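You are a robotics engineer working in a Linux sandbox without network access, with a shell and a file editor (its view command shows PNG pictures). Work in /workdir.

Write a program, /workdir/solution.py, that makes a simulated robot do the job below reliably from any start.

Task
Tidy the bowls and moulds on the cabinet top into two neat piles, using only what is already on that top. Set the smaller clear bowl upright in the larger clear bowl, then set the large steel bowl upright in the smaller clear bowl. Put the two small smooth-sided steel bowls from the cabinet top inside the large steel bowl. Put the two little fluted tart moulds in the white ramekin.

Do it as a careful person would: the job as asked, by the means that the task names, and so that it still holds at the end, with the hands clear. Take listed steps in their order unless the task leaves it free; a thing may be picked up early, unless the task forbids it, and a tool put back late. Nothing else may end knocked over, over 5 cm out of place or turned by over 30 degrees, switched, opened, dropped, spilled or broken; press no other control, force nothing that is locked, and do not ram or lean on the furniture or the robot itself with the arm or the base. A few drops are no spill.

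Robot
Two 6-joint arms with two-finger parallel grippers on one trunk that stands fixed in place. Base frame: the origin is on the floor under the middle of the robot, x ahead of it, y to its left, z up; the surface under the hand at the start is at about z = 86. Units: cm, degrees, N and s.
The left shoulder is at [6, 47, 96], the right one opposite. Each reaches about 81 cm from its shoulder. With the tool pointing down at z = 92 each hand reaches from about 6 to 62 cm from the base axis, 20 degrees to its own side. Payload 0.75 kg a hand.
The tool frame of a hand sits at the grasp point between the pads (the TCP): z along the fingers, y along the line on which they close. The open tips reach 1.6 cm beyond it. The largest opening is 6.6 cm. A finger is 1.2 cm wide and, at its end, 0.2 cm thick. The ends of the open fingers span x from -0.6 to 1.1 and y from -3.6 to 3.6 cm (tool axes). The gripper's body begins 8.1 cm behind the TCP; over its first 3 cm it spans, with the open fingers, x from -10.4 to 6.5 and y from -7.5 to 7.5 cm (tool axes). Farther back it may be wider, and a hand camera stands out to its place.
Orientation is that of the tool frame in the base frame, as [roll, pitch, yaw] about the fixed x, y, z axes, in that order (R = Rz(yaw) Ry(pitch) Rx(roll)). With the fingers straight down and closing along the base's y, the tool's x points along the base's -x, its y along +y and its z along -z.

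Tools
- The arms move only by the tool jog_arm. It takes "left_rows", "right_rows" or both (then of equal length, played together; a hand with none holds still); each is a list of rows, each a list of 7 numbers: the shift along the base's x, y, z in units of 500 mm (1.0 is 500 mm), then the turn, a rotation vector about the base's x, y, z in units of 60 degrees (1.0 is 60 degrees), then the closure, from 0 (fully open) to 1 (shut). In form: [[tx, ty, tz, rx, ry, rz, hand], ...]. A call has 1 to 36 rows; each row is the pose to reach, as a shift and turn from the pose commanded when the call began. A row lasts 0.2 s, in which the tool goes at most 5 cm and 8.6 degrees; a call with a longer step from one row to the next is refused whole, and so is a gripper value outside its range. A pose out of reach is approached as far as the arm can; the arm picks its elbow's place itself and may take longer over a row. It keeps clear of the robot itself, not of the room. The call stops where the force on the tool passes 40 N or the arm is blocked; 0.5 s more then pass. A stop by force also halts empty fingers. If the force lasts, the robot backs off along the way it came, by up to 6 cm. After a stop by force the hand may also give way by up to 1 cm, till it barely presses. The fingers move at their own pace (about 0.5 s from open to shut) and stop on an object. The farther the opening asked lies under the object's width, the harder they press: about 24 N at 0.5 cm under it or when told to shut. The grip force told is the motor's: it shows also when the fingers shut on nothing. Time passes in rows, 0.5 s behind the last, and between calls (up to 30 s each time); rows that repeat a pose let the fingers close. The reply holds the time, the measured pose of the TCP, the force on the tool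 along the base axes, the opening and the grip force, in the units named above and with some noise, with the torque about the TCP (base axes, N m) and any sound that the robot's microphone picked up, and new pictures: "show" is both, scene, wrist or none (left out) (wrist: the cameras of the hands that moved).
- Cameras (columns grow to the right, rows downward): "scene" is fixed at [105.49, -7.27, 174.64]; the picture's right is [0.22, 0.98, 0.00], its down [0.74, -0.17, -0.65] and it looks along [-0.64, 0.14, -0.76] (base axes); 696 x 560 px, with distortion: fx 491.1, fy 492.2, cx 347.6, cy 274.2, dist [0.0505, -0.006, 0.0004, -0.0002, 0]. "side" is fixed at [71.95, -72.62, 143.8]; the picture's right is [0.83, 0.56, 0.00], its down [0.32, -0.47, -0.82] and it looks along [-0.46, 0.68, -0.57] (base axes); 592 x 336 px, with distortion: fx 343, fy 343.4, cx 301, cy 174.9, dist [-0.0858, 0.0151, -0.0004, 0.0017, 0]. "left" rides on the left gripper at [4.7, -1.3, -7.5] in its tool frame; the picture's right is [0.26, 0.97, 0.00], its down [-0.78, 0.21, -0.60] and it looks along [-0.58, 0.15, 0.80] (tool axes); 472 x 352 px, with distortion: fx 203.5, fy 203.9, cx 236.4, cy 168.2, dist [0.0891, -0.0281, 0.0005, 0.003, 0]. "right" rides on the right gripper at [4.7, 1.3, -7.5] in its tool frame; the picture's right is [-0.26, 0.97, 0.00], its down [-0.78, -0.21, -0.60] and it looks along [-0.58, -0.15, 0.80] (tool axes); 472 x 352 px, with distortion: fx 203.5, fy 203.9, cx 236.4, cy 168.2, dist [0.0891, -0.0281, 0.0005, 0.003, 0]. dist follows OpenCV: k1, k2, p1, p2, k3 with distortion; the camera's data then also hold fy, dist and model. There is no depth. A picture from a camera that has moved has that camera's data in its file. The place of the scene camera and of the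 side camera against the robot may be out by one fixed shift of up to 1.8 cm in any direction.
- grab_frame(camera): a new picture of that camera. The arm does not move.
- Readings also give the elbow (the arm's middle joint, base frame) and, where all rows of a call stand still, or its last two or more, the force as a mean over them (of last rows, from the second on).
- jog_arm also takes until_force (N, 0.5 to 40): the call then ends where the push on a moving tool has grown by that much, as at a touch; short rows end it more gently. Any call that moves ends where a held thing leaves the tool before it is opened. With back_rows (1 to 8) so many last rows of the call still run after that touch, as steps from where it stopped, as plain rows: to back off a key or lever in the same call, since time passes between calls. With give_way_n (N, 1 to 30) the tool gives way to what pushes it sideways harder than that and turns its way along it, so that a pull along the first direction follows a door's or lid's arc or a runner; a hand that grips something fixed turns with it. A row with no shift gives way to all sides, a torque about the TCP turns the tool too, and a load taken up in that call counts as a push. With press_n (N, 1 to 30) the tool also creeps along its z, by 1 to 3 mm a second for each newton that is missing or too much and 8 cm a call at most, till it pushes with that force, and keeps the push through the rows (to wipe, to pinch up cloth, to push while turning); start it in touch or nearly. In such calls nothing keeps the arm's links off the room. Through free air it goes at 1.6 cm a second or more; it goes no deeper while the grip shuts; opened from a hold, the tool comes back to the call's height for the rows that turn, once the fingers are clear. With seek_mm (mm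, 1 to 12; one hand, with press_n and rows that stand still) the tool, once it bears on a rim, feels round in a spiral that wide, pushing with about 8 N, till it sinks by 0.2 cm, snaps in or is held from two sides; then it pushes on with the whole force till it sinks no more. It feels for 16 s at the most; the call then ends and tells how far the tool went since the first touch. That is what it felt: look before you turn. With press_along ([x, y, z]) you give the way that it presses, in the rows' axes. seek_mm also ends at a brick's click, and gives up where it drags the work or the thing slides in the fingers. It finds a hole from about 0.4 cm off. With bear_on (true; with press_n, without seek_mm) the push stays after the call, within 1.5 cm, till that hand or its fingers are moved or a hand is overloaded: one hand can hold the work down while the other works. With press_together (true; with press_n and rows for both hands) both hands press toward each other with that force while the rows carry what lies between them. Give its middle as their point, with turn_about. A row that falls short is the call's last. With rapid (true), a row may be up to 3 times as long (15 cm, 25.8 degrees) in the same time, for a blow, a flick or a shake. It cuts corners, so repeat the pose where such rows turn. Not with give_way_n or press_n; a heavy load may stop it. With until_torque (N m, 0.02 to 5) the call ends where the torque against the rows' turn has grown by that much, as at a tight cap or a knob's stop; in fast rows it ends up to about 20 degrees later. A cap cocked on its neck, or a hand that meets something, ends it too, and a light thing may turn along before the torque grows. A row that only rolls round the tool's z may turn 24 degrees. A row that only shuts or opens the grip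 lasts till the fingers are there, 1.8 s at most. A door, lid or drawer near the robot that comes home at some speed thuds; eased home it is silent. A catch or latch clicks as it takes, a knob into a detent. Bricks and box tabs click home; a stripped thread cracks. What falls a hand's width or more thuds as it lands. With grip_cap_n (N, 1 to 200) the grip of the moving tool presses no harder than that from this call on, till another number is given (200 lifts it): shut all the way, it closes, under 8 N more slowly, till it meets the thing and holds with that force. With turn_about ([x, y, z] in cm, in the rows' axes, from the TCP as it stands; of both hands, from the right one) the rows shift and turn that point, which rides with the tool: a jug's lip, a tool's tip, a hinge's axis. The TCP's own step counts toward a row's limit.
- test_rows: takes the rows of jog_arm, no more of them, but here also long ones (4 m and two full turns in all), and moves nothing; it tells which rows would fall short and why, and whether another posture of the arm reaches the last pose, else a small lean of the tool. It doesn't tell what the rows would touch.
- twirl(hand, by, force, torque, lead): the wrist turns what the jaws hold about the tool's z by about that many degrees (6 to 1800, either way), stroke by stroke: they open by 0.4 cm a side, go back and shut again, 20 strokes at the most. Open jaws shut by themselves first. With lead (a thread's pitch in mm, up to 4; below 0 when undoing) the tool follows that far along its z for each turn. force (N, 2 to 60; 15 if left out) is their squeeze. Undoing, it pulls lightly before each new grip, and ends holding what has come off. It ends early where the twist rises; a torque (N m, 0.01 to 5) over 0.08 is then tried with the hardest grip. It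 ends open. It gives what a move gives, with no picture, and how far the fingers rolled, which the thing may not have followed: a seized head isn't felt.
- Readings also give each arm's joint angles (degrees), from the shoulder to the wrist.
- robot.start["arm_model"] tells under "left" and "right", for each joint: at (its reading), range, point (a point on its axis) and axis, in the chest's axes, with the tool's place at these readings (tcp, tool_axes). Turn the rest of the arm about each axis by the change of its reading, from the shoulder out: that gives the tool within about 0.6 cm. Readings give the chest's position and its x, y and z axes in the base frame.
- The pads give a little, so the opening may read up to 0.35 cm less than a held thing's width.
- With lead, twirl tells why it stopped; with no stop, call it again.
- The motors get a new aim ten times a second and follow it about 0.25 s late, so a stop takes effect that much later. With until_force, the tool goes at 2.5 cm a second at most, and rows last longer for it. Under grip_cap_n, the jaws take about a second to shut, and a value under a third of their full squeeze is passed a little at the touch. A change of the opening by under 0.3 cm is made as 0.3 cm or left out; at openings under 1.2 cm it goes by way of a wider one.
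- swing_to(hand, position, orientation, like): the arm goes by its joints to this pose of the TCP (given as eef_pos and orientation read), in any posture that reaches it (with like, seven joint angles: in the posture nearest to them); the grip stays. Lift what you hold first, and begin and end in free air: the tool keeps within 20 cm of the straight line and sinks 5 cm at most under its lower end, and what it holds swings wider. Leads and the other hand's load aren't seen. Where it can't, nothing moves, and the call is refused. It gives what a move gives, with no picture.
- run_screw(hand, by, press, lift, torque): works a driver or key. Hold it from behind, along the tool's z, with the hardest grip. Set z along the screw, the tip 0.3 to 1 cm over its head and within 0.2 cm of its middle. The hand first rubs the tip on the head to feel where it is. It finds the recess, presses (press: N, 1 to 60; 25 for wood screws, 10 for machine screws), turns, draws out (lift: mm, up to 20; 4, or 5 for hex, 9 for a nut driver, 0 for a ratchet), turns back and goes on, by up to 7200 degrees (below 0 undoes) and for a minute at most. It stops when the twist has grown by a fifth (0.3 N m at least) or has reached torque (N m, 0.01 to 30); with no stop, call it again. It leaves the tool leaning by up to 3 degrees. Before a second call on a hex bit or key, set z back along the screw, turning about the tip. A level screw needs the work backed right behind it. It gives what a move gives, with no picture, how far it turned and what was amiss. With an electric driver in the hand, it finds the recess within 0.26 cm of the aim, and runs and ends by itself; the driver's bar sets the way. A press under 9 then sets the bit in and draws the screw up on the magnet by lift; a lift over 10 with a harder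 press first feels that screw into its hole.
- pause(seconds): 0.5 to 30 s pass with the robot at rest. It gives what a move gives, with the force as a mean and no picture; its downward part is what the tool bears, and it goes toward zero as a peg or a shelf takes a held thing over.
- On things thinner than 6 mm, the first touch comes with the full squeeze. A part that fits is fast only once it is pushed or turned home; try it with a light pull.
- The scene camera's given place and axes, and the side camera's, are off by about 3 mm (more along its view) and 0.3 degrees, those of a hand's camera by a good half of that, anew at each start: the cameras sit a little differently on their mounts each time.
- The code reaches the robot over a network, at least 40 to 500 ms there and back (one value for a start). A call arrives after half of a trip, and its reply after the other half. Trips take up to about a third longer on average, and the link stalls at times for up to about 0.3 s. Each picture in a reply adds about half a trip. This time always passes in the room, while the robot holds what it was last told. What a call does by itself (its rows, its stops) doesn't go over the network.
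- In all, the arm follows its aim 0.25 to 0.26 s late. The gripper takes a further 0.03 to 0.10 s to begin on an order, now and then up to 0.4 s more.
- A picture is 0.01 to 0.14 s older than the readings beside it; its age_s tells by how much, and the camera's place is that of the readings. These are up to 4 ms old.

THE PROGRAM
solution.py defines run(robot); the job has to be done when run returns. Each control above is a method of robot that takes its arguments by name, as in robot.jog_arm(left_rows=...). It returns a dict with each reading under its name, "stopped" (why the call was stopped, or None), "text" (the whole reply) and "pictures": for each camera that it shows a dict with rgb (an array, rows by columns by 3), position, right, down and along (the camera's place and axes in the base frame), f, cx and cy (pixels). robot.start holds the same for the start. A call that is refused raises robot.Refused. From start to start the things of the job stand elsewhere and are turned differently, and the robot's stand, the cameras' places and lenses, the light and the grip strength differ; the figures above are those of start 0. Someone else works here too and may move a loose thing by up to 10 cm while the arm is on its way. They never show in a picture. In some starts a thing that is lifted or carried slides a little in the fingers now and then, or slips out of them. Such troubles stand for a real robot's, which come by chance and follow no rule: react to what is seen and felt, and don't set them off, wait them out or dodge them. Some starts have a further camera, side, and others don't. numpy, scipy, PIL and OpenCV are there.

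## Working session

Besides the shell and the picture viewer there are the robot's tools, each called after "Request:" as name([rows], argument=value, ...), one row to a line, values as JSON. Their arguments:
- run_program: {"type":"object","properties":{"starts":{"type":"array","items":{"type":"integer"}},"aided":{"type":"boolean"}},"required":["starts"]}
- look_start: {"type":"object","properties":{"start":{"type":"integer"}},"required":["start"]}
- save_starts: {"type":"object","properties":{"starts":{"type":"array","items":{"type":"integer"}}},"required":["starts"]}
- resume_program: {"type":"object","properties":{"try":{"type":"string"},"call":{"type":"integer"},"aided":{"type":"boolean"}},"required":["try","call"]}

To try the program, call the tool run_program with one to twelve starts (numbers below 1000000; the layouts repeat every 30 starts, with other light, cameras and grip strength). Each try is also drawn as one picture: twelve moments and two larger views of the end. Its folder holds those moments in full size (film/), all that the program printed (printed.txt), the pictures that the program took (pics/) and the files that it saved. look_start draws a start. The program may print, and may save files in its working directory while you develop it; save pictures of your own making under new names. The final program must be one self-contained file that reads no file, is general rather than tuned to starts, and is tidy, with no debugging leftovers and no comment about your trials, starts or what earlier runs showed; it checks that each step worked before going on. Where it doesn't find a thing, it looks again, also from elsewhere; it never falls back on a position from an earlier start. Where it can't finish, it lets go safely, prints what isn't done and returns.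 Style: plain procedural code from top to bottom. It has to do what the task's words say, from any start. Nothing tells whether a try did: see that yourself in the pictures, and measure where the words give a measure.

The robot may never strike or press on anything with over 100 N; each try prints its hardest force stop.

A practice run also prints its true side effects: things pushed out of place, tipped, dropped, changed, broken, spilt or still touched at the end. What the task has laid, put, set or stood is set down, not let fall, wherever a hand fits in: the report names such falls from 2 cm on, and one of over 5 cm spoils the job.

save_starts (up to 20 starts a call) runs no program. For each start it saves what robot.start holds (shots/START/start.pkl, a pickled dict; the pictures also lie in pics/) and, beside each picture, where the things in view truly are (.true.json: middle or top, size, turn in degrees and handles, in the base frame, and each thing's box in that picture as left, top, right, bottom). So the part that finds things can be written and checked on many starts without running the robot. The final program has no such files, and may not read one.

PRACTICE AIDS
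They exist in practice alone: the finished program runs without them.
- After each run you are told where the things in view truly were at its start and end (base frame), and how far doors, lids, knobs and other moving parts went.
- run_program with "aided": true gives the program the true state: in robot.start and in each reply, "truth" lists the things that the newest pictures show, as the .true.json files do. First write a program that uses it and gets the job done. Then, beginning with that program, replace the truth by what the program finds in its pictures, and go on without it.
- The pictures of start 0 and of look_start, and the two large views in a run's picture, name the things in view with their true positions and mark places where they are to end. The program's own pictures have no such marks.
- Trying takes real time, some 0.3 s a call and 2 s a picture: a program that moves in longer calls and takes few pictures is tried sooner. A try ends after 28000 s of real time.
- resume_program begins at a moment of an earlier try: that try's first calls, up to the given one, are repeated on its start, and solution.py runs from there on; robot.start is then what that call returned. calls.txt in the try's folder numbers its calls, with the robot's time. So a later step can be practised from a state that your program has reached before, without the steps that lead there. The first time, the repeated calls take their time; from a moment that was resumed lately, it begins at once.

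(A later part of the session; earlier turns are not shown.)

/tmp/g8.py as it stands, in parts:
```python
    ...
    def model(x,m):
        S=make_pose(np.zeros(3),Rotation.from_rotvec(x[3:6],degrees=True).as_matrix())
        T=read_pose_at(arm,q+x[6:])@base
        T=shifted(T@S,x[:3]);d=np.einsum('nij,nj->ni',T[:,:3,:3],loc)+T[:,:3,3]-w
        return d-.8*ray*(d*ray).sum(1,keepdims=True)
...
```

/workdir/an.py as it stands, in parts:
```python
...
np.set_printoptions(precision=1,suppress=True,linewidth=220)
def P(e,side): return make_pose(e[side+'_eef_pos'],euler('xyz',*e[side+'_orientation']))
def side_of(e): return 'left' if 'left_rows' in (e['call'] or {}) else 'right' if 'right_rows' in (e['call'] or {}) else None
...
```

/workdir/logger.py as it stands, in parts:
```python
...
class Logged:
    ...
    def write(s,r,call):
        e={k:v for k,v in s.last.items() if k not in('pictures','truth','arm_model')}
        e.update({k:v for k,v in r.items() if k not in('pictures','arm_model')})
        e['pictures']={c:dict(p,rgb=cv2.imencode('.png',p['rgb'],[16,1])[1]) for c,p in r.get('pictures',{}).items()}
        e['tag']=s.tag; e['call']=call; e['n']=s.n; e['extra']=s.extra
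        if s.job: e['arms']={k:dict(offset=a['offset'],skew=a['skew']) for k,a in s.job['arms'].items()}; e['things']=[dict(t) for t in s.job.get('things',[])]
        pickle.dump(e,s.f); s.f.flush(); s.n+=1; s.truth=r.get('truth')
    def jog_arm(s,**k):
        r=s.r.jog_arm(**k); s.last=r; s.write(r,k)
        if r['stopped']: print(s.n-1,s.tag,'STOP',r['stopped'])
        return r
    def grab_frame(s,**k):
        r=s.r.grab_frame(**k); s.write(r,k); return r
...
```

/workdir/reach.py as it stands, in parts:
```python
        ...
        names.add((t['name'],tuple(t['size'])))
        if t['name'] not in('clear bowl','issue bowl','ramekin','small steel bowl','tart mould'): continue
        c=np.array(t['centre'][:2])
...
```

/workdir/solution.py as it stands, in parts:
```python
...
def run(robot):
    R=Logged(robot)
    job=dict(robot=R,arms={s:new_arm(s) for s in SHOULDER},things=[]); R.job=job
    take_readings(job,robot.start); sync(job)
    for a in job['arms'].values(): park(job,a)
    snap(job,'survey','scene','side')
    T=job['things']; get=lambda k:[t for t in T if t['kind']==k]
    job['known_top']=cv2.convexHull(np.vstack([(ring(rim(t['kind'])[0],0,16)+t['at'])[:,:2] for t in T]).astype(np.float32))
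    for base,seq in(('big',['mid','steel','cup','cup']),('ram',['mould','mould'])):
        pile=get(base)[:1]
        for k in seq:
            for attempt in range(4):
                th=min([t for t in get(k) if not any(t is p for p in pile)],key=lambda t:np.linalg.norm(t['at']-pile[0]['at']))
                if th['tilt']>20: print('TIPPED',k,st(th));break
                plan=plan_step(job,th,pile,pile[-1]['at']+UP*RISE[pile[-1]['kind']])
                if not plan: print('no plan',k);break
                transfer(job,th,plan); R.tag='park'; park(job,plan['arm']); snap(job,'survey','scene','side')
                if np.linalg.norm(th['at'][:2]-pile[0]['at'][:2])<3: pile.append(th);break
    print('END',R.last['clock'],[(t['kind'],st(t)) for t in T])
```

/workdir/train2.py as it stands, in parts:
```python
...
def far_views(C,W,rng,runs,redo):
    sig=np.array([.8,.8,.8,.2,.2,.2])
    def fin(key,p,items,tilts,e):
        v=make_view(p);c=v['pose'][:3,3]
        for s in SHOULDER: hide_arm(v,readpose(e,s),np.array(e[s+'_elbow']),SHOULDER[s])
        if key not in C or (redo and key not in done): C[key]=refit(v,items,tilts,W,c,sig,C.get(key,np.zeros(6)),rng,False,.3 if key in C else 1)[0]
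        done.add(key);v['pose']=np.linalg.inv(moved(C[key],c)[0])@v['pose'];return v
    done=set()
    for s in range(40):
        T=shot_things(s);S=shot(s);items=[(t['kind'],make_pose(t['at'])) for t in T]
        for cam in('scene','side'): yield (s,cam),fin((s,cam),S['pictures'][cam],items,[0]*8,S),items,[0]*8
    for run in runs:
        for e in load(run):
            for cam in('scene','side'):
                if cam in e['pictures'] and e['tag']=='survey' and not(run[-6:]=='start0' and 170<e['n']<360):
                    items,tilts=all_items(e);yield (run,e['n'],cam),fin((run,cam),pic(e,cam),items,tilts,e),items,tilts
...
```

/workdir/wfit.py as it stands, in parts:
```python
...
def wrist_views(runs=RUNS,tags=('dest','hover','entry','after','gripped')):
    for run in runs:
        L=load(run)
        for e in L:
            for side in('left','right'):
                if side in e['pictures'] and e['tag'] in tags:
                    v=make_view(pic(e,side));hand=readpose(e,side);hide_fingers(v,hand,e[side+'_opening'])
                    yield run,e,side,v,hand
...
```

```bash
cd /workdir && mkdir -p old && cp motion.py sight.py solution.py train2.py data.py old/ && cat > motion.py <<'E'
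"""Piles the bowls and the tart moulds on the cabinet top.

The things are found by laying models of their outlines over the pictures. The fixed cameras
give the layout; the hand cameras correct each arm's model and show how a thing sits in the
fingers. Each thing is pinched by its wall and lowered into its pile.

Lengths are in cm, angles in degrees. A pose is a 4x4 matrix in the base frame, and a thing's
frame sits at the middle of its foot. A stack is a list of nested things, the lowest first.
"""
import cv2
import numpy as np
from scipy.spatial.transform import Rotation

PILES = {'big': ['mid', 'steel', 'cup', 'cup'], 'ramekin': ['mould', 'mould']}
GLASS = ('big', 'mid')

# wall: outer (radius, height) from foot to rim; floor: radius of the inner floor; seat: height at
# which the next thing rests in it; lean: slope of the wall at the rim; bite: how far the fingers
# reach below the rim; gape: their opening before the grasp.
KINDS = {
    'ramekin': dict(name='white ramekin', wall=[(3.5, 0), (4.05, 5.0)], thick=0.35, floor=3.1, seat=0.4),
    'steel': dict(name='large steel bowl', wall=[(3.2, 0), (4.6, 1.7), (5.8, 3.6), (6.5, 6.1)],
                  thick=0.2, floor=3.15, seat=0.4, lean=8, bite=2.0, gape=3.6),
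    'cup': dict(name='small steel bowl', wall=[(3.15, 0), (3.85, 3.4)],
                thick=0.15, floor=2.9, seat=3.1, lean=7, bite=1.5, gape=3.0),
    'mould': dict(name='tart mould', wall=[(1.85, 0), (3.1, 2.7)],
                  thick=0.15, floor=1.7, seat=1.5, lean=20, bite=1.25, gape=2.6),
    'big': dict(name='larger clear bowl', wall=[(4.6, 0), (7.1, 1.9), (8.8, 4.4), (9.6, 6.6), (9.9, 8.1)],
                thick=0.3, floor=4.8, seat=0.4),
    'mid': dict(name='smaller clear bowl', wall=[(3.9, 0), (6.0, 1.6), (7.45, 3.75), (8.15, 5.6), (8.4, 6.9)],
                thick=0.3, floor=4.1, seat=0.4, lean=12, bite=2.3, gape=4.4),
}

TOP = 86.0
UP = np.array([0.0, 0.0, 1.0])
DOWN = np.diag([-1.0, 1.0, -1.0])
CELL, MAP_ORIGIN, MAP_SHAPE = 0.1, np.array([10.0, -70.0]), (900, 1400)

SHOULDER = {'left': np.array([6.0, 47.0, 96.0]), 'right': np.array([6.0, -47.0, 96.0])}
UPPER_ARM, FOREARM, HAND = 30.58, 30.0, 20.0
EASY_REACH, FULL_REACH = 58.0, 60.2
JOINT_PLAY = np.array([0.25, 1.1, 0.55, 0.35, 0.45, 0.35])
ARM_DOUBT = np.array([0.7, 0.7, 0.7, 1.8, 1.5, 3.0, 0.8, 0.8, 0.3])
MAX_OPENING, RELEASE = 6.6, 1.2

# Costs of a plan: one under EASY is taken at once, one over FEASIBLE is not tried.
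EASY, FEASIBLE = 4.0, 12.0


# ---------------------------------------------------------------- geometry

def make_pose(place, turn=np.eye(3)):
    place, turn = np.asarray(place, float), np.asarray(turn)
    pose = np.zeros(np.broadcast_shapes(place.shape[:-1], turn.shape[:-2]) + (4, 4))
    pose[..., :3, :3], pose[..., :3, 3], pose[..., 3, 3] = turn, place, 1
    return pose


def euler(axes, *angles):
    angles = np.stack(np.broadcast_arrays(*angles), -1)
    turns = Rotation.from_euler(axes, angles.reshape(-1, len(axes)), degrees=True).as_matrix()
    return turns.reshape(angles.shape[:-1] + (3, 3))


def apply(pose, points):
    return points @ np.swapaxes(pose[..., :3, :3], -1, -2) + pose[..., None, :3, 3]


def shifted(pose, by):
    return make_pose(pose[..., :3, 3] + by, pose[..., :3, :3])


def length(vectors):
    return np.linalg.norm(vectors, axis=-1)


def grid(*values):
    """All combinations of the values, one to a row."""
    return np.column_stack([v.ravel() for v in np.meshgrid(*values, indexing='ij')])


def ring(radius, height, count):
    angle = np.linspace(0, 2 * np.pi, count, endpoint=False)
    return np.column_stack([radius * np.cos(angle), radius * np.sin(angle), np.full(count, height)])


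def rim(kind):
    """Radius and height of the rim."""
    return KINDS[kind]['wall'][-1]


def shell_points(kind):
    radii, heights = np.transpose(KINDS[kind]['wall'])
    return np.vstack([ring(np.interp(z, heights, radii), z, 20) for z in np.linspace(0, heights[-1], 6)])


def standing(job, *but):
    """The things whose places are known, but for those of the given stacks."""
    return [thing for stack in job['stacks'] if stack[0]['found'] and not any(stack is other for other in but)
            for thing in stack]


def room(places, kind, things):
    """The gap between a rim of this kind at each place and the nearest other rim."""
    gaps = [length(places[:, :2] - thing['at'][:2]) - rim(thing['kind'])[0] - rim(kind)[0] for thing in things]
    return np.min(gaps + [np.full(len(places), np.inf)], axis=0)


# ---------------------------------------------------------------- the arms' model

def new_arm(side):
    """error: what the six joints' readings are off by, and a shift against the scene camera; doubt: its covariance."""
    return dict(side=side, shoulder=SHOULDER[side], error=np.zeros(9), doubt=np.diag(ARM_DOUBT ** 2),
                lead=np.zeros(6), opening=MAX_OPENING, held=None)


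def wrist(arm, poses):
    """From the shoulder to the wrist."""
    return poses[..., :3, 3] - HAND * poses[..., :3, 2] - arm['shoulder'] - arm['error'][6:]


def joints(arm, poses):
    """Heading, upper arm's rise, elbow's bend, and the wrist's roll, pitch and roll."""
    w = wrist(arm, poses)
    span = np.minimum(length(w), UPPER_ARM + FOREARM - 0.01)
    heading = np.degrees(np.arctan2(w[:, 1], w[:, 0]))
    rise = np.degrees(np.arctan2(w[:, 2], length(w[:, :2])))
    upper = np.degrees(np.arccos((UPPER_ARM ** 2 + span ** 2 - FOREARM ** 2) / (2 * UPPER_ARM * span)))
    fore = np.degrees(np.arccos((FOREARM ** 2 + span ** 2 - UPPER_ARM ** 2) / (2 * FOREARM * span)))
    forearm = euler('ZY', heading, 90 - rise + fore)
    hand = Rotation.from_matrix(np.swapaxes(forearm, 1, 2) @ poses[:, :3, :3])
    return np.column_stack([heading, rise + upper, upper + fore, hand.as_euler('ZYZ', degrees=True)])


def pose_at(arm, q):
    """The hand's pose at these joint angles."""
    upper = euler('ZY', q[..., 0], 90 - q[..., 1])
    forearm = euler('ZY', q[..., 0], 90 - q[..., 1] + q[..., 2])
    hand = forearm @ euler('ZYZ', q[..., 3], q[..., 4], q[..., 5])
    return make_pose(arm['shoulder'] + UPPER_ARM * upper[..., 2] + FOREARM * forearm[..., 2] + HAND * hand[..., 2], hand)


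def hand_pose(arm, change=0):
    """Where the hand truly is, or would be with this change to the arm's error."""
    error = arm['error'] + change
    return shifted(pose_at(arm, arm['joints'] + error[..., :6]), error[..., 6:])


def strain(arm, poses):
    """A cost that is 0 where the arm takes these poses with ease."""
    q, span = joints(arm, poses), length(wrist(arm, poses))
    beyond = [20 * (span - FULL_REACH + 0.6), 0.4 * (span - EASY_REACH + 1.5), q[:, 2] - 150, abs(q[:, 3]) - 100,
              20 - q[:, 4], q[:, 4] - 118, abs(q[:, 5]) - 160, 0.002 * abs(abs(q[:, 5]) - 80)]
    return np.maximum(beyond, 0).sum(0)


def within_reach(arm, poses, *like):
    """The poses, drawn level toward the shoulder till they lie within easy reach, or as far out as those in like."""
    reach = min(max([EASY_REACH] + [length(wrist(arm, pose)) for pose in like]), FULL_REACH)
    w = wrist(arm, poses)
    out = length(w[..., :2])
    excess = np.maximum(out - np.sqrt(reach ** 2 - w[..., 2] ** 2), 0)
    return shifted(poses, -w * [1, 1, 0] * (excess / out)[..., None])


def to_coordinates(arm, poses, axes):
    """Place and Euler angles; the turn about z is counted so that the wrist never rolls through its stop."""
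    angles = Rotation.from_matrix(poses[:, :3, :3] @ DOWN).as_euler(axes, degrees=True)
    heading, z = joints(arm, poses)[:, 0], axes.index('Z')
    angles[:, z] = heading + (angles[:, z] - heading + 180) % 360 - 180
    return np.column_stack([poses[:, :3, 3], angles])


def from_coordinates(values, axes):
    return make_pose(values[:, :3], euler(axes, *values[:, 3:].T) @ DOWN)


# ---------------------------------------------------------------- clearance

def hand_points(opening):
    """Points on the fingers and on the underside of the gripper's body, in the tool frame."""
    along, across, outer, side = grid(np.linspace(0, 1, 11), [0, 0.5, 1], [0, 1], [-1, 1]).T
    fingers = np.column_stack([-0.35 - 1.65 * along + across * (1.2 + 3 * along),
                               side * (opening / 2 + outer * (0.2 + 2.7 * along)), 1.6 - 5.9 * along])
    return np.vstack([fingers, grid([-2.5, 0, 2.9], [-opening / 2 - 2.9, opening / 2 + 2.9], [-5.2, -6.2, -7.2]),
                      grid([-3, 0, 3], np.linspace(-7.5, 7.5, 13), [-8.1]), grid([-3, 3], [-7.5, 7.5], [-11]),
                      grid(np.linspace(-10.4, 6.5, 15), [-3.5, 0, 3.5], [-8.1]),
                      grid([-10.4, 6.5], [-3.5, 3.5], [-11]), grid([3.5, 6.5], [-3, 0, 3], [-7.3])])


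def relief(things, margin):
    """Height map of the top with the hollow things on it, grown sideways by margin."""
    heights = np.full(MAP_SHAPE, TOP, np.float32)
    for thing in things:
        kind = KINDS[thing['kind']]
        radii, levels = np.transpose(kind['wall'])
        middle = (thing['at'][:2] - MAP_ORIGIN) / CELL
        size = (radii[-1] + margin) / CELL + 1
        low, high = np.maximum(middle - size, 0).astype(int), np.minimum(middle + size, MAP_SHAPE).astype(int)
        i, j = np.ogrid[low[0]:high[0], low[1]:high[1]]
        r = np.hypot(i - middle[0], j - middle[1]) * CELL
        inside = np.maximum(np.interp(r + margin + kind['thick'], radii, levels), kind['seat'])
        heights[i, j] = np.maximum(heights[i, j], np.where(r <= radii[-1] + margin, thing['at'][2] + inside, 0))
    return heights


def sunk(heights, poses, points):
    """How far each pose must rise for all its points to clear the height map."""
    world = apply(poses, points)
    cell = np.clip((world[..., :2] - MAP_ORIGIN) / CELL + 0.5, 0, np.array(MAP_SHAPE) - 1).astype(int)
    return (heights[cell[..., 0], cell[..., 1]] - world[..., 2]).max(-1)


# ---------------------------------------------------------------- planning

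def rim_grip(kind, inward, twist):
    """The hand's pose in a thing's frame when it pinches the wall, the thing's middle to its inward side in y."""
    shape, (radius, height) = KINDS[kind], rim(kind)
    wall = euler('X', inward * shape['lean'])
    depth = shape['bite'] - 1.6 * np.cos(np.radians(twist))
    turn = wall @ euler('Y', twist) @ DOWN
    place = np.array([0, -inward * (radius - shape['thick'] / 2), height]) - depth * wall[:, 2]
    return make_pose(place - 0.25 * turn[:, 0], turn)


def seat_in(pile):
    return pile[-1]['at'] + KINDS[pile[-1]['kind']]['seat'] * UP


def target(job, kind, pile, spot, *but):
    """What plan_put needs to know of a pile, or with an empty pile of a spot on the top."""
    others = standing(job, pile, *but)
    return dict(kind=kind, seat=seat_in(pile) if pile else spot, level=bool(pile) and pile[-1]['kind'] == kind,
                snug=relief(pile, 0), roomy=relief(pile + others, 0.2), others=relief(others, 1.5))


def rate_put(arm, grip, goal, ways):
    """Cost and hand pose for each way (yaw, shift, tilt, roll) to hold a thing as low over its seat as there is room."""
    yaw, shift, tilt, roll = ways.T
    inward, middle, turn = -np.sign(grip[1, 3]), rim(goal['kind'])[1] / 2 * UP, euler('Z', yaw)
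    thing = make_pose(goal['seat'] + middle + turn[:, :, 1] * (inward * shift)[:, None],
                      turn @ euler('XY', inward * tilt, roll)) @ make_pose(-middle)
    fingers = hand_points(RELEASE)
    fall = np.maximum(sunk(goal['snug'], thing, shell_points(goal['kind'])), sunk(goal['roomy'], thing @ grip, fingers))
    poses = shifted(thing @ grip, fall[:, None] * UP)
    askew = 0.3 * shift ** 2 + (tilt / np.where(tilt < 0, 26, 20)) ** 2 + (roll / 16) ** 2
    cost = fall + 2 * np.maximum(fall - 1.3, 0) + askew * (4 if goal['level'] else 1) + strain(arm, poses)
    return cost + np.clip(sunk(goal['others'], poses, fingers) + 0.5, 0, 2), poses


def plan_put(arm, grip, goal, yaw=None):
    """Cost, hand pose and the thing's yaw for the best way to leave it at its seat with room to open the fingers."""
    yaws = np.arange(0, 360, 10.0) if yaw is None else np.array([yaw])
    yaws = yaws[np.argsort(strain(arm, make_pose(goal['seat'], euler('Z', yaws)) @ grip))[:4]]
    ways = grid(yaws, [0, 0.4, 0.8], [-24, -16, -8, 0, 8], [-8, 0, 8])
    steps = np.random.default_rng(0).normal(size=(100, 4)) * [10 if yaw is None else 2, 0.3, 5, 5]
    for scale in (1, 0.6, 0.3, 0):
        cost, poses = rate_put(arm, grip, goal, ways)
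        best = cost.argmin()
        ways = ways[best] + np.vstack([np.zeros(4), scale * steps])
    return cost[best], poses[best], ways[0, 0]


def carry_strain(arm, picks, put):
    """The worst strain on the way from each pick to put."""
    start, end = to_coordinates(arm, picks, 'ZXY'), to_coordinates(arm, put[None], 'ZXY')
    worst = 0.001 * abs(end - start)[:, 3]
    for part in (0.15, 0.3, 0.5, 0.7, 0.85):
        poses = shifted(from_coordinates(start + part * (end - start), 'ZXY'), 7 * UP)
        drawn = within_reach(arm, poses)
        worst = np.maximum(worst, strain(arm, drawn) - 0.7 + 0.15 * length((poses - drawn)[:, :3, 3]))
    return worst


def plan_move(job, arm, stack, start, pile, spot=None):
    """The grip and the hand poses with which this arm best takes a thing from start to a pile or a spot."""
    kind, others = stack[0]['kind'], standing(job, stack)
    goal = target(job, kind, pile, spot, stack)
    crowding = [(weight, relief(others, margin)) for weight, margin in ((5, 0.3), (0.7, 1.0), (0.2, 2.0))]
    fingers = hand_points(KINDS[kind]['gape'])
    best = dict(cost=np.inf)
    for twist, inward in grid([0, -15, 15, -28, 28, -40, 40], [-1, 1]):
        grip = rim_grip(kind, inward, twist)
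        picks = make_pose(start, euler('Z', np.arange(0, 360, 7.5))) @ grip
        cost = (twist / 35) ** 2 + 0.5 * (inward * arm['shoulder'][1] < 0) + strain(arm, picks)
        cost += sum(weight * np.clip(sunk(heights, picks, fingers) + 0.5, 0, 2) for weight, heights in crowding)
        if cost.min() < min(best['cost'], FEASIBLE):
            put_cost, put, _ = plan_put(arm, grip, goal)
            cost += put_cost + carry_strain(arm, picks, put)
            if cost.min() < best['cost']:
                best = dict(cost=cost.min(), arm=arm, grip=grip, turn=picks[cost.argmin(), :3, :3], pile=pile, spot=spot)
    return best


def free_spots(job, stack):
    """Places on the top, among the things, where both arms could handle this one; the best first."""
    radius = rim(stack[0]['kind'])[0]
    spots = grid(np.arange(25.0, 80), np.arange(-30.0, 31), [TOP])
    inland = np.array([cv2.pointPolygonTest(job['known_top'], (x, y), True) for x, y, _ in spots])
    gap = room(spots, stack[0]['kind'], standing(job, stack))
    far = np.max([length((spots - shoulder)[:, :2]) for shoulder in SHOULDER.values()], axis=0)
    cost = np.maximum(far - 60, 0) / 3 + np.maximum(4 - gap, 0) + np.maximum(radius + 2 - inland, 0) / 2
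    chosen = []
    for i in np.argsort(cost):
        if gap[i] > 1.0 and inland[i] > 0.8 * radius and all(length(spots[i] - s) > 2.5 for s in chosen):
            chosen.append(spots[i])
    return chosen[:5]


def plan_step(job, stack, pile):
    """Straight to the pile where one arm reaches both, else to a free spot for the other arm to go on from."""
    arms, start = list(job['arms'].values()), stack[0]['at']
    best = min((plan_move(job, arm, stack, start, pile) for arm in arms), key=lambda plan: plan['cost'])
    if best['cost'] > EASY:
        giver, taker = sorted(arms, key=lambda arm: -length(seat_in(pile) - arm['shoulder']))
        for spot in free_spots(job, stack):
            first = plan_move(job, giver, stack, start, [], spot)
            first['cost'] = max(first['cost'], plan_move(job, taker, stack, spot, pile)['cost']) + 1.0
            best = min(best, first, key=lambda plan: plan['cost'])
            if best['cost'] < EASY:
                break
    return best if best['cost'] < FEASIBLE else None


# ---------------------------------------------------------------- moving

def take_readings(job, reply):
    for side, arm in job['arms'].items():
        arm['reading'] = make_pose(reply[side + '_eef_pos'], euler('xyz', *reply[side + '_orientation']))
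        arm['joints'] = joints(new_arm(side), arm['reading'][None])[0]
        arm['elbow'], arm['width'] = np.array(reply[side + '_elbow']), reply[side + '_opening']


def blend(arm, poses, pace, eased):
    """Poses along the given ones, about pace apart. A held thing stays level on the way."""
    axes = 'ZXY' if arm['held'] else 'XYZ'
    knots = to_coordinates(arm, np.array(poses), axes)
    change = np.diff(knots, axis=0)
    way = np.r_[0, np.cumsum(np.maximum(length(change[:, :3]), length(change[:, 3:]) / 2.2) + 1e-6)]
    count = int(np.ceil(way[-1] / pace)) + 2
    speed = np.minimum(np.minimum(np.arange(count), np.arange(count)[::-1]) + 1, 3 if eased else 1)
    at = np.r_[0, np.cumsum(speed)] / speed.sum() * way[-1]
    path = from_coordinates(np.column_stack([np.interp(at, way, column) for column in knots.T]), axes)
    return within_reach(arm, path, poses[0], poses[-1])


def jog_rows(commands, closure):
    """Rows from the first command through the others, split into calls."""
    steps = [commands[0]]
    for command in commands[1:]:
        last = steps[-1]
        shift = command[:3, 3] - last[:3, 3]
        turn = Rotation.from_matrix(command[:3, :3] @ last[:3, :3].T).as_rotvec()
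        count = int(max(length(shift) / 4.5, np.degrees(length(turn)) / 8)) + 1
        steps += [make_pose(last[:3, 3] + shift * k / count,
                            Rotation.from_rotvec(turn * k / count).as_matrix() @ last[:3, :3])
                  for k in range(1, count + 1)]
    calls = []
    for first in range(0, len(steps) - 1, 36):
        part = np.array(steps[first:first + 37])
        turns = Rotation.from_matrix(part[1:, :3, :3] @ part[0, :3, :3].T).as_rotvec(degrees=True)
        shifts = part[1:, :3, 3] - part[0, :3, 3]
        calls.append(np.column_stack([shifts / 50, turns / 60, np.full(len(turns), closure)]).tolist())
    return calls


def play(job, arm, path, gain):
    """Run along the path, leading each joint by its play. Tells why the arm stopped short, or None."""
    q = joints(arm, path) - arm['error'][:6]
    q[0] = arm['joints']
    leads = [arm['lead']]
    for change in np.diff(q, axis=0):
        leads.append(np.clip(leads[-1] + gain * change, -JOINT_PLAY, JOINT_PLAY))
    arm['lead'] = leads[-1]
    for rows in jog_rows(pose_at(arm, q + leads), 1 - arm['opening'] / MAX_OPENING):
        reply = job['robot'].jog_arm(**{arm['side'] + '_rows': rows})
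        take_readings(job, reply)
        if reply['stopped']:
            arm['lead'] = np.zeros(6)
            return reply['stopped']
        if length(path[:, :3, 3] - hand_pose(arm)[:3, 3]).min() > 4:
            return 'off the path'
    return None


def follow(job, arm, waypoints, pace, gain=6):
    """Move through the waypoints. A stretched arm reads its own friction as force, so it goes on after such a stop."""
    for _ in range(3):
        path = blend(arm, [hand_pose(arm), *waypoints], pace, True)
        stop = play(job, arm, path, gain)
        if not stop or 'force' not in stop or length(wrist(arm, hand_pose(arm))) < EASY_REACH - 1.5:
            break
        waypoints = path[length(path[:-1, :3, 3] - hand_pose(arm)[:3, 3]).argmin() + 1:]
    return not stop


def settle(job, arm, goal):
    """Work off what is left of the way to a goal in free air."""
    for _ in range(3):
        if length(hand_pose(arm)[:3, 3] - goal[:3, 3]) > 0.25:
            follow(job, arm, [goal], 1.0, 0.7)


def set_fingers(job, arm, opening):
    arm['opening'] = opening
    rows = [[0.0] * 6 + [1 - opening / MAX_OPENING]] * 2
    take_readings(job, job['robot'].jog_arm(**{arm['side'] + '_rows': rows}))


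def travel(job, arm, goal, points, heights, pace):
    """Move to goal on a way that keeps the points 2 cm above the height map."""
    start = hand_pose(arm)
    path = blend(arm, [start, goal], 1.5, False)
    apart = abs(np.subtract.outer(np.arange(len(path)), np.arange(len(path))))
    for _ in range(2):
        level = path[:, 2, 3] + np.maximum(sunk(heights, path, points) + 2, 0)
        level = (level - 0.9 * np.maximum(apart - 1, 0)).max(1)
        path = within_reach(arm, shifted(path, (level - path[:, 2, 3])[:, None] * UP), start, goal)
    return follow(job, arm, [*path, goal], pace)


def fly(job, arm, goal):
    """Take the empty hand to goal, over the top of everything."""
    heights = np.maximum(relief(standing(job), 2.5), TOP + rim('big')[1])
    return travel(job, arm, within_reach(arm, goal), hand_points(arm['opening']), heights, 3.0)


def park(job, arm):
    """Draw the hand back over the robot's stand, out of the cameras' way."""
    place = arm['shoulder'] + [19, 0, 14]
    for _ in range(2):
        if length(hand_pose(arm)[:3, 3] - place) > 3:
            fly(job, arm, make_pose(place, euler('Z', -45 * np.sign(place[1])) @ DOWN))
E
cat > sight.py <<'E'
from motion import *
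from weights import WEIGHTS

# ---------------------------------------------------------------- pictures

def blur(image, sigma):
    return cv2.GaussianBlur(image, (0, 0), sigma)


def make_view(picture, camera):
    """clear is 1 where the picture counts; layers caches what is worked out from it."""
    axes = np.column_stack([picture['right'], picture['down'], picture['along']])
    return dict(picture=picture, weights=WEIGHTS['hand' if camera in SHOULDER else 'fixed'], layers={},
                pose=make_pose(picture['position'], axes), clear=np.ones(picture['rgb'].shape[:2], np.float32))


def pixels(view, x, y):
    """From a camera's normalised coordinates to its picture."""
    fx, fy, cx, cy = (float(view['picture'][key]) for key in ('f', 'fy', 'cx', 'cy'))
    k1, k2, p1, p2, k3 = map(float, view['picture']['dist'])
    square = np.minimum(x * x + y * y, 2.2)
    swell = 1 + square * (k1 + square * (k2 + square * k3))
    return (fx * (x * swell + 2 * p1 * x * y + p2 * (square + 2 * x * x)) + cx,
            fy * (y * swell + 2 * p2 * x * y + p1 * (square + 2 * y * y)) + cy)


def hide(view, points, margin):
    """Leave the part of the picture that these points span out of account."""
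    x, y, z = apply(np.linalg.inv(view['pose']), points).T
    if z.max() > 1:
        corners = np.column_stack(pixels(view, x / np.maximum(z, 0.3), y / np.maximum(z, 0.3)))
        hull = cv2.convexHull(np.clip(corners, -5000, 5000).round().astype(np.int32))
        cv2.fillConvexPoly(view['clear'], hull, 0)
        cv2.polylines(view['clear'], [hull], True, 0, 2 * margin + 1)


def hide_fingers(view, hand, width):
    tip, root = grid([-0.4, 0.9], [-0.1, 0.3], [1.8]), grid([-2, 2.3], [0.4, 2.9], [-4.3])
    knuckle = np.vstack([grid([-2.4, 2.9], [0.5, 2.9], [-5.4]), grid([-2.4, 2], [0.6, 2.9], [-7.3])])
    for side in (-1, 1):
        for part in (tip, knuckle):
            hide(view, apply(hand, (np.vstack([part, root]) + [0, width / 2, 0]) * [1, side, 1]), 4)


def hide_arm(view, hand, elbow, shoulder):
    hide_fingers(view, hand, 1.5)
    for part in (grid([-3, 3], [-7.7, 7.7], [-7, -13]), grid([-10.5, 8], [-3.5, 3.5], [-7, -13]),
                 grid([-4, 4], [-4, 4], [-11, -23])):
        hide(view, apply(hand, part), 2)
    cube = grid([-3, 3], [-3, 3], [-3, 3])
    for end in (hand[:3, 3] - HAND * hand[:3, 2], shoulder):
        hide(view, np.vstack([end + cube, elbow + cube]), 2)


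def layers(view, shrink):
    """Edge direction (two layers), texture and light, and again texture and light with the tint, shrunk so much."""
    if shrink not in view['layers']:
        rgb = cv2.resize(view['picture']['rgb'].astype(np.float32), None, fx=1 / shrink, fy=1 / shrink,
                         interpolation=cv2.INTER_AREA)
        red, green, blue = cv2.split(np.log((rgb + 20) / 120))
        light = blur(red + green + blue, 0.7) / 3
        gy, gx = (slope - blur(slope, 3) for slope in np.gradient(light))
        energy = blur(gx * gx + gy * gy, 0.8)
        scale = energy + 4 * float(np.percentile(energy, 25)) + 4e-6
        texture = np.log(1 + energy / 2e-4) / 3
        view['layers'][shrink] = (
            cv2.merge([blur(gx * gx - gy * gy, 0.8) / scale, blur(2 * gx * gy, 0.8) / scale, texture, light]),
            cv2.merge([texture, light, blur(green + blue - 2 * red, 1.2)]))
    return view['layers'][shrink]


def sample(image, u, v):
    values = cv2.remap(image, u.reshape(len(u), -1), v.reshape(len(v), -1), cv2.INTER_LINEAR)
    return np.moveaxis(values.reshape(u.shape + (-1,)), -1, 0)


def curves(kind, eye, spokes):
    """Radius, height and visibility, along each spoke, of the outline, near rim, inner wall and inner floor."""
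    shape = KINDS[kind]
    radii, heights = np.transpose(shape['wall'])
    toward = eye[:, :2] @ spokes[:, :2].T
    outermost = np.arctan2(radii - toward[..., None], eye[:, 2, None, None] - heights).argmax(-1)
    r, z = np.empty((2, len(eye), 4, len(spokes)), np.float32)
    waist = 0.53 * heights[-1]
    r[:, 0], z[:, 0] = radii[outermost], heights[outermost]
    r[:, 1], z[:, 1] = rim(kind)
    r[:, 2], z[:, 2] = np.interp(waist, heights, radii) - shape['thick'], waist
    r[:, 3], z[:, 3] = shape['floor'], 0.4
    part = (float(heights[-1]) - z) / np.maximum(eye[:, 2, None, None] - z, 0.1)
    at_rim = (r * (1 - part)) ** 2 + 2 * r * (1 - part) * part * toward[:, None]
    seen = at_rim + (part * length(eye[:, :2])[:, None, None]) ** 2 < (radii[-1] - 0.3) ** 2
    seen[:, 0], seen[:, 1] = True, outermost < len(radii) - 1
    return r, z, seen


def cues(view, kind, poses):
    """For each pose, what the picture shows along the curves of such a thing; hidden parts add nothing."""
    spokes, tangents = (points.astype(np.float32) for points in (ring(1, 0, 36), np.cross(UP, ring(1, 0, 36))))
    to_camera = (np.linalg.inv(view['pose']) @ poses).astype(np.float32)
    turn, place = to_camera[:, :3, :3], to_camera[:, :3, 3]
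    eye = -np.einsum('kij,ki->kj', turn, place)
    r, z, seen = curves(kind, eye, spokes)
    spoke, tangent = (turn @ spokes.T)[:, None], (turn @ tangents.T)[:, None]
    x, y, depth = (r * spoke[:, :, i] + z * turn[:, i, 2, None, None] + place[:, i, None, None] for i in range(3))
    depth = np.maximum(depth, 0.5)
    x, y = x / depth, y / depth
    nx, ny = y * tangent[:, :, 2] - tangent[:, :, 1], tangent[:, :, 0] - x * tangent[:, :, 2]
    norm = np.hypot(nx, ny) + 1e-6
    nx, ny = nx / norm, ny / norm
    u, v = pixels(view, x, y)
    steep = np.clip((eye[:, 2] / length(eye) - 0.3) / 0.15, 0, 1)
    seen = seen * sample(view['clear'], u, v)[0] * steep[:, None, None]

    detail = view['picture']['f'] / np.median(depth[:, 0, ::6]) / PIXELS_PER_CM
    shrink = max(2 ** (round(2 * np.log2(detail)) / 2), 1)
    on_curve, beside_curve = layers(view, shrink)
    u, v = (u + 0.5) / shrink - 0.5, (v + 0.5) / shrink - 0.5
    cos, sin, texture, light = sample(on_curve, u, v)
    edge = cos * (nx * nx - ny * ny) + 2 * sin * nx * ny
    inside, outside = (sample(beside_curve, u[:, 0] + out * nx[:, 0], v[:, 0] + out * ny[:, 0]) for out in (-2.5, 3))
    step, tint = np.tanh((inside[1] - outside[1]) / 0.3), np.tanh((inside[2] - outside[2]) / 0.05)
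    along = np.stack([(cue * seen).mean(2) for cue in (1, edge, texture, light)], -1).reshape(len(poses), -1)
    across = np.stack([(cue * seen[:, 0]).mean(1) for cue in (tint, step, abs(step), outside[0])], -1)
    return np.hstack([along, across])


def evidence(views, kind, poses):
    """Log odds that such a thing stands at each pose. No one view can rule it out, as something may hide it."""
    return np.concatenate([sum(np.logaddexp(cues(view, kind, part) @ view['weights'][kind], -5) for view in views)
                           for part in np.array_split(poses, len(poses) // 1500 + 1)])


def climb(rate, spread):
    """The best rating among changes drawn with this covariance, which also weighs them, and its change."""
    rng, root = np.random.default_rng(0), np.linalg.cholesky(spread)
    best, cloud = np.zeros(len(spread)), 1.5 * np.eye(len(spread))
    for count in [250 * len(spread)] + [50 * len(spread)] * (2 * len(spread)):
        tries = np.vstack([best, rng.multivariate_normal(best, cloud, count)])
        ratings = rate(tries @ root.T) - 0.5 * length(tries) ** 2
        elite = tries[np.argsort(-ratings)[:20]]
        best, cloud = elite[0], 0.15 * cloud + 0.85 * np.cov(elite.T)
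    return ratings.max(), root @ best
E
cat > weights.py <<'E'
WEIGHTS={'hand':None,'fixed':None}
E
python3 - <<'E'
s=open('/workdir/sight.py').read()
s=s.replace("from weights import WEIGHTS\n","from weights import WEIGHTS\nPIXELS_PER_CM = 8.0\n")
open('/workdir/sight.py','w').write(s)
E
cat > job.py <<'E'
from sight import *

# ---------------------------------------------------------------- finding

def face(stack):
    """The thing by which a stack is told best."""
    return next((thing for thing in stack if thing['kind'] not in GLASS), stack[0])


def move_stack(stack, place):
    shift = (place - face(stack)['at']) * [1, 1, 0]
    for thing in stack:
        thing['at'] = thing['at'] + shift


def held_pose(arm):
    return hand_pose(arm) @ np.linalg.inv(arm['grip'])


def fixed_views(job):
    views = []
    for camera, shift in job['camera_shifts'].items():
        view = make_view(job['robot'].grab_frame(camera=camera)['pictures'][camera], camera)
        view['pose'] = shifted(view['pose'], shift)
        for arm in job['arms'].values():
            hide_arm(view, hand_pose(arm), arm['elbow'], arm['shoulder'])
        views.append(view)
    return views


def hand_view(job, arm):
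    view = make_view(job['robot'].grab_frame(camera=arm['side'])['pictures'][arm['side']], arm['side'])
    view['mount'] = np.linalg.inv(arm['reading']) @ view['pose']
    view['pose'] = hand_pose(arm) @ view['mount']
    hide_fingers(view, hand_pose(arm), arm['width'])
    return view


def uncluttered(job, view, stack, kind):
    """The view without the opaque things of other stacks and, where glass is sought, without glare."""
    view = dict(view, clear=view['clear'].copy())
    others = [(thing['kind'], make_pose(thing['at'])) for thing in standing(job, stack)]
    others += [(arm['held'][0]['kind'], held_pose(arm)) for arm in job['arms'].values()
               if arm['held'] and arm['held'] is not stack]
    for other, pose in others:
        if other not in GLASS:
            hide(view, apply(pose, shell_points(other)), 2)
    if kind in GLASS:
        view['clear'] *= blur(view['picture']['rgb'].max(2), 2) < 240
    return view


def best_near(views, kind, place):
    score, shift = climb(lambda shifts: evidence(views, kind, make_pose(place + shifts @ np.eye(2, 3))), 0.4 * np.eye(2))
    return score, place + np.r_[shift, 0]


def locate(job, views, stack):
    """Evidence for the stack and its place: near the last one, else anywhere on the top where there is room."""
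    thing, kind = face(stack), face(stack)['kind']
    views = [uncluttered(job, view, stack, kind) for view in views]
    score, place = best_near(views, kind, thing['at']) if thing['found'] else (-np.inf, thing['at'])
    if score < SURE:
        places = grid(np.arange(24, 86, 0.6), np.arange(-56, 56, 0.6), [thing['at'][2]])
        places = places[room(places, stack[0]['kind'], standing(job, stack)) > -3]
        best = best_near(views, kind, places[evidence(views, kind, make_pose(places)).argmax()])
        if best[0] > max(score + SURE, SEEN):
            score, place = best
    return score, place


def update(job, views, stack, slack):
    """Bring the stack's place up to date. True if it stands within slack of where it stood."""
    score, place = locate(job, views, stack)
    stayed = stack[0]['found'] and score > ABSENT and length(place - face(stack)['at']) < slack
    if not stayed:
        move_stack(stack, place)
    for thing in stack:
        thing['found'] = score > ABSENT
    return stayed


def survey(job, views, slack=0.0):
    """Update all stacks, the plainest first, so that they can be left out when the others are sought."""
    for stack in sorted(job['stacks'], key=lambda stack: (not stack[0]['found'], list(KINDS).index(face(stack)['kind']))):
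        update(job, views, stack, slack)


def align_side_camera(job):
    """Add the side camera to the fixed ones, shifted so that it agrees with the scene camera."""
    job['camera_shifts']['side'] = np.zeros(3)
    view = fixed_views(job)[-1]
    marks = [(uncluttered(job, view, stack, stack[0]['kind']), stack[0]) for stack in job['stacks'] if stack[0]['found']]
    score, shift = climb(lambda shifts: sum((evidence([seen], thing['kind'], make_pose(thing['at'] + shifts))
                                             for seen, thing in marks), 0.0), np.diag([1.0, 1.0, 0.4]))
    job['camera_shifts']['side'] = -shift
    if score < 3 * SURE:
        del job['camera_shifts']['side']


def sight(job, arm, view, stack, thing):
    """Where the hand's camera shows this thing of the stack, or None. A sighting also corrects the arm's model."""
    kind, middle = thing['kind'], 0.8 * rim(thing['kind'])[1] * UP
    to_hand = np.linalg.inv(hand_pose(arm))
    known = thing['at'] + middle
    slope = (apply(hand_pose(arm, 0.01 * np.eye(9)), apply(to_hand, known[None]))[:, 0] - known).T / 0.01
    doubt = slope @ arm['doubt'] @ slope.T
    views = [uncluttered(job, view, stack, kind)]
    if cues(views[0], kind, make_pose([thing['at']]))[0, 0] < 0.3:
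        return None
    score, shift = climb(lambda shifts: evidence(views, kind, make_pose(thing['at'] + shifts)), doubt + 0.3 * np.eye(3))
    if score < SEEN:
        return None
    ray = (known - view['pose'][:3, 3]) / length(known - view['pose'][:3, 3])
    gain = arm['doubt'] @ slope.T @ np.linalg.inv(doubt + 0.3 ** 2 * np.eye(3) + 0.8 ** 2 * np.outer(ray, ray))
    arm['error'], arm['doubt'] = arm['error'] - gain @ shift, arm['doubt'] - gain @ slope @ arm['doubt']
    view['pose'] = hand_pose(arm) @ view['mount']
    seen = apply(hand_pose(arm) @ to_hand, (known + shift)[None])[0]
    return seen + ray * (known[2] - seen[2]) / ray[2] - middle


def calibrate(job, arm, view, *but):
    """Correct the arm's model by the opaque things that its camera shows."""
    arm['doubt'] = arm['doubt'] + np.diag((0.08 * ARM_DOUBT) ** 2)
    for stack in job['stacks']:
        if stack[0]['found'] and face(stack)['kind'] not in GLASS and not any(stack is other for other in but):
            sight(job, arm, view, stack, face(stack))


def still_there(job, arm, view, stack):
    """Refine the stack's place by the hand's camera; if that doesn't show it, ask the fixed cameras."""
    calibrate(job, arm, view, stack)
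    place = sight(job, arm, view, stack, face(stack))
    if place is None:
        return update(job, fixed_views(job), stack, 1.0)
    move_stack(stack, place)
    return True


def measure_grip(job, arm, view):
    """Find how the held thing has turned and slid in the fingers. Glass is too faint for the hand's camera alone."""
    kind, hand, thing = arm['held'][0]['kind'], hand_pose(arm), np.linalg.inv(arm['grip'])
    views = [uncluttered(job, other, arm['held'], kind) for other in fixed_views(job)] if kind in GLASS else []

    def slipped(changes):
        return make_pose(changes[..., :3], Rotation.from_rotvec(changes[..., 3:], degrees=True).as_matrix()) @ thing

    _, change = climb(lambda changes: evidence([view] + views, kind, hand @ slipped(changes)), np.diag(GRIP_DOUBT ** 2))
    arm['grip'] = np.linalg.inv(slipped(change))


def overlook(job, arm, vantage):
    """The view from high above the top, on this arm's side."""
    x, y, lean = vantage
    arm['opening'] = MAX_OPENING
    fly(job, arm, make_pose([x, y * np.sign(arm['shoulder'][1]), TOP + 25], euler('Y', -lean) @ DOWN))
    view = hand_view(job, arm)
    calibrate(job, arm, view)
    return view


def look_again(job, wanted):
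    """Look from more and more places till one of the wanted stacks is found."""
    views = []
    for vantage in VANTAGES:
        if not any(stack[0]['found'] for stack in wanted):
            for arm in job['arms'].values():
                views.append(overlook(job, arm, vantage))
                park(job, arm)
            survey(job, views + fixed_views(job))
    return [stack for stack in wanted if stack[0]['found']]


# ---------------------------------------------------------------- handling

def holding(arm):
    return 0.07 < arm['width'] < 1.5


def along_wall(arm, kind, pose, grip):
    """The way up the wall that the hand at this pose pinches."""
    return pose[:3, :3] @ grip[:3, :3].T @ euler('X', -np.sign(grip[1, 3]) * KINDS[kind]['lean'])[:, 2]


def inspect(job, arm, thing, turn):
    """The view of a thing from the hand, turned as given and drawn back till the fingers don't hide it."""
    radius, height = rim(thing['kind'])
    backs = 2.2 * radius + 1.5 + np.arange(12.0)
    poses = make_pose(thing['at'] + height * UP - 0.6 * turn[:, 0] - np.outer(backs, turn[:, 2]), turn)
    poses = within_reach(arm, poses)
    depth = sunk(relief(standing(job), 2.5), poses, hand_points(arm['opening'])) + 2
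    best = np.maximum(depth, 0).argmin()
    fly(job, arm, shifted(poses[best], max(depth[best], 0) * UP))
    return hand_view(job, arm)


def pick_up(job, stack, plan):
    """Pinch the thing's wall and lift it. False, with the hand empty and off the thing, if that didn't work."""
    arm, thing, kind = plan['arm'], stack[0], stack[0]['kind']
    shape, grip = KINDS[kind], plan['grip']
    arm['opening'] = shape['gape']
    view = inspect(job, arm, thing, plan['turn'])
    for _ in range(2):
        if not still_there(job, arm, view, stack):
            return False
        pick = make_pose(thing['at'], plan['turn'] @ grip[:3, :3].T) @ grip
        entry = within_reach(arm, shifted(pick, (shape['bite'] + 1) * along_wall(arm, kind, pick, grip)), pick)
        if not follow(job, arm, [entry], 1.2):
            return False
        settle(job, arm, entry)
        view = view.get('next') or dict(hand_view(job, arm), next=True)
    down = follow(job, arm, [pick], 0.8) and hand_pose(arm)[2, 3] < pick[2, 3] + 0.8
    if down:
        set_fingers(job, arm, 0)
    if not down or not holding(arm):
        set_fingers(job, arm, shape['gape'])
        follow(job, arm, [entry], 1.0)
        return False
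    job['stacks'] = [other for other in job['stacks'] if other is not stack]
    arm['held'], arm['grip'] = stack, grip
    follow(job, arm, [within_reach(arm, shifted(hand_pose(arm), 3 * UP), pick)], 1.0)
    return True
E
echo done
```

```text
done
```

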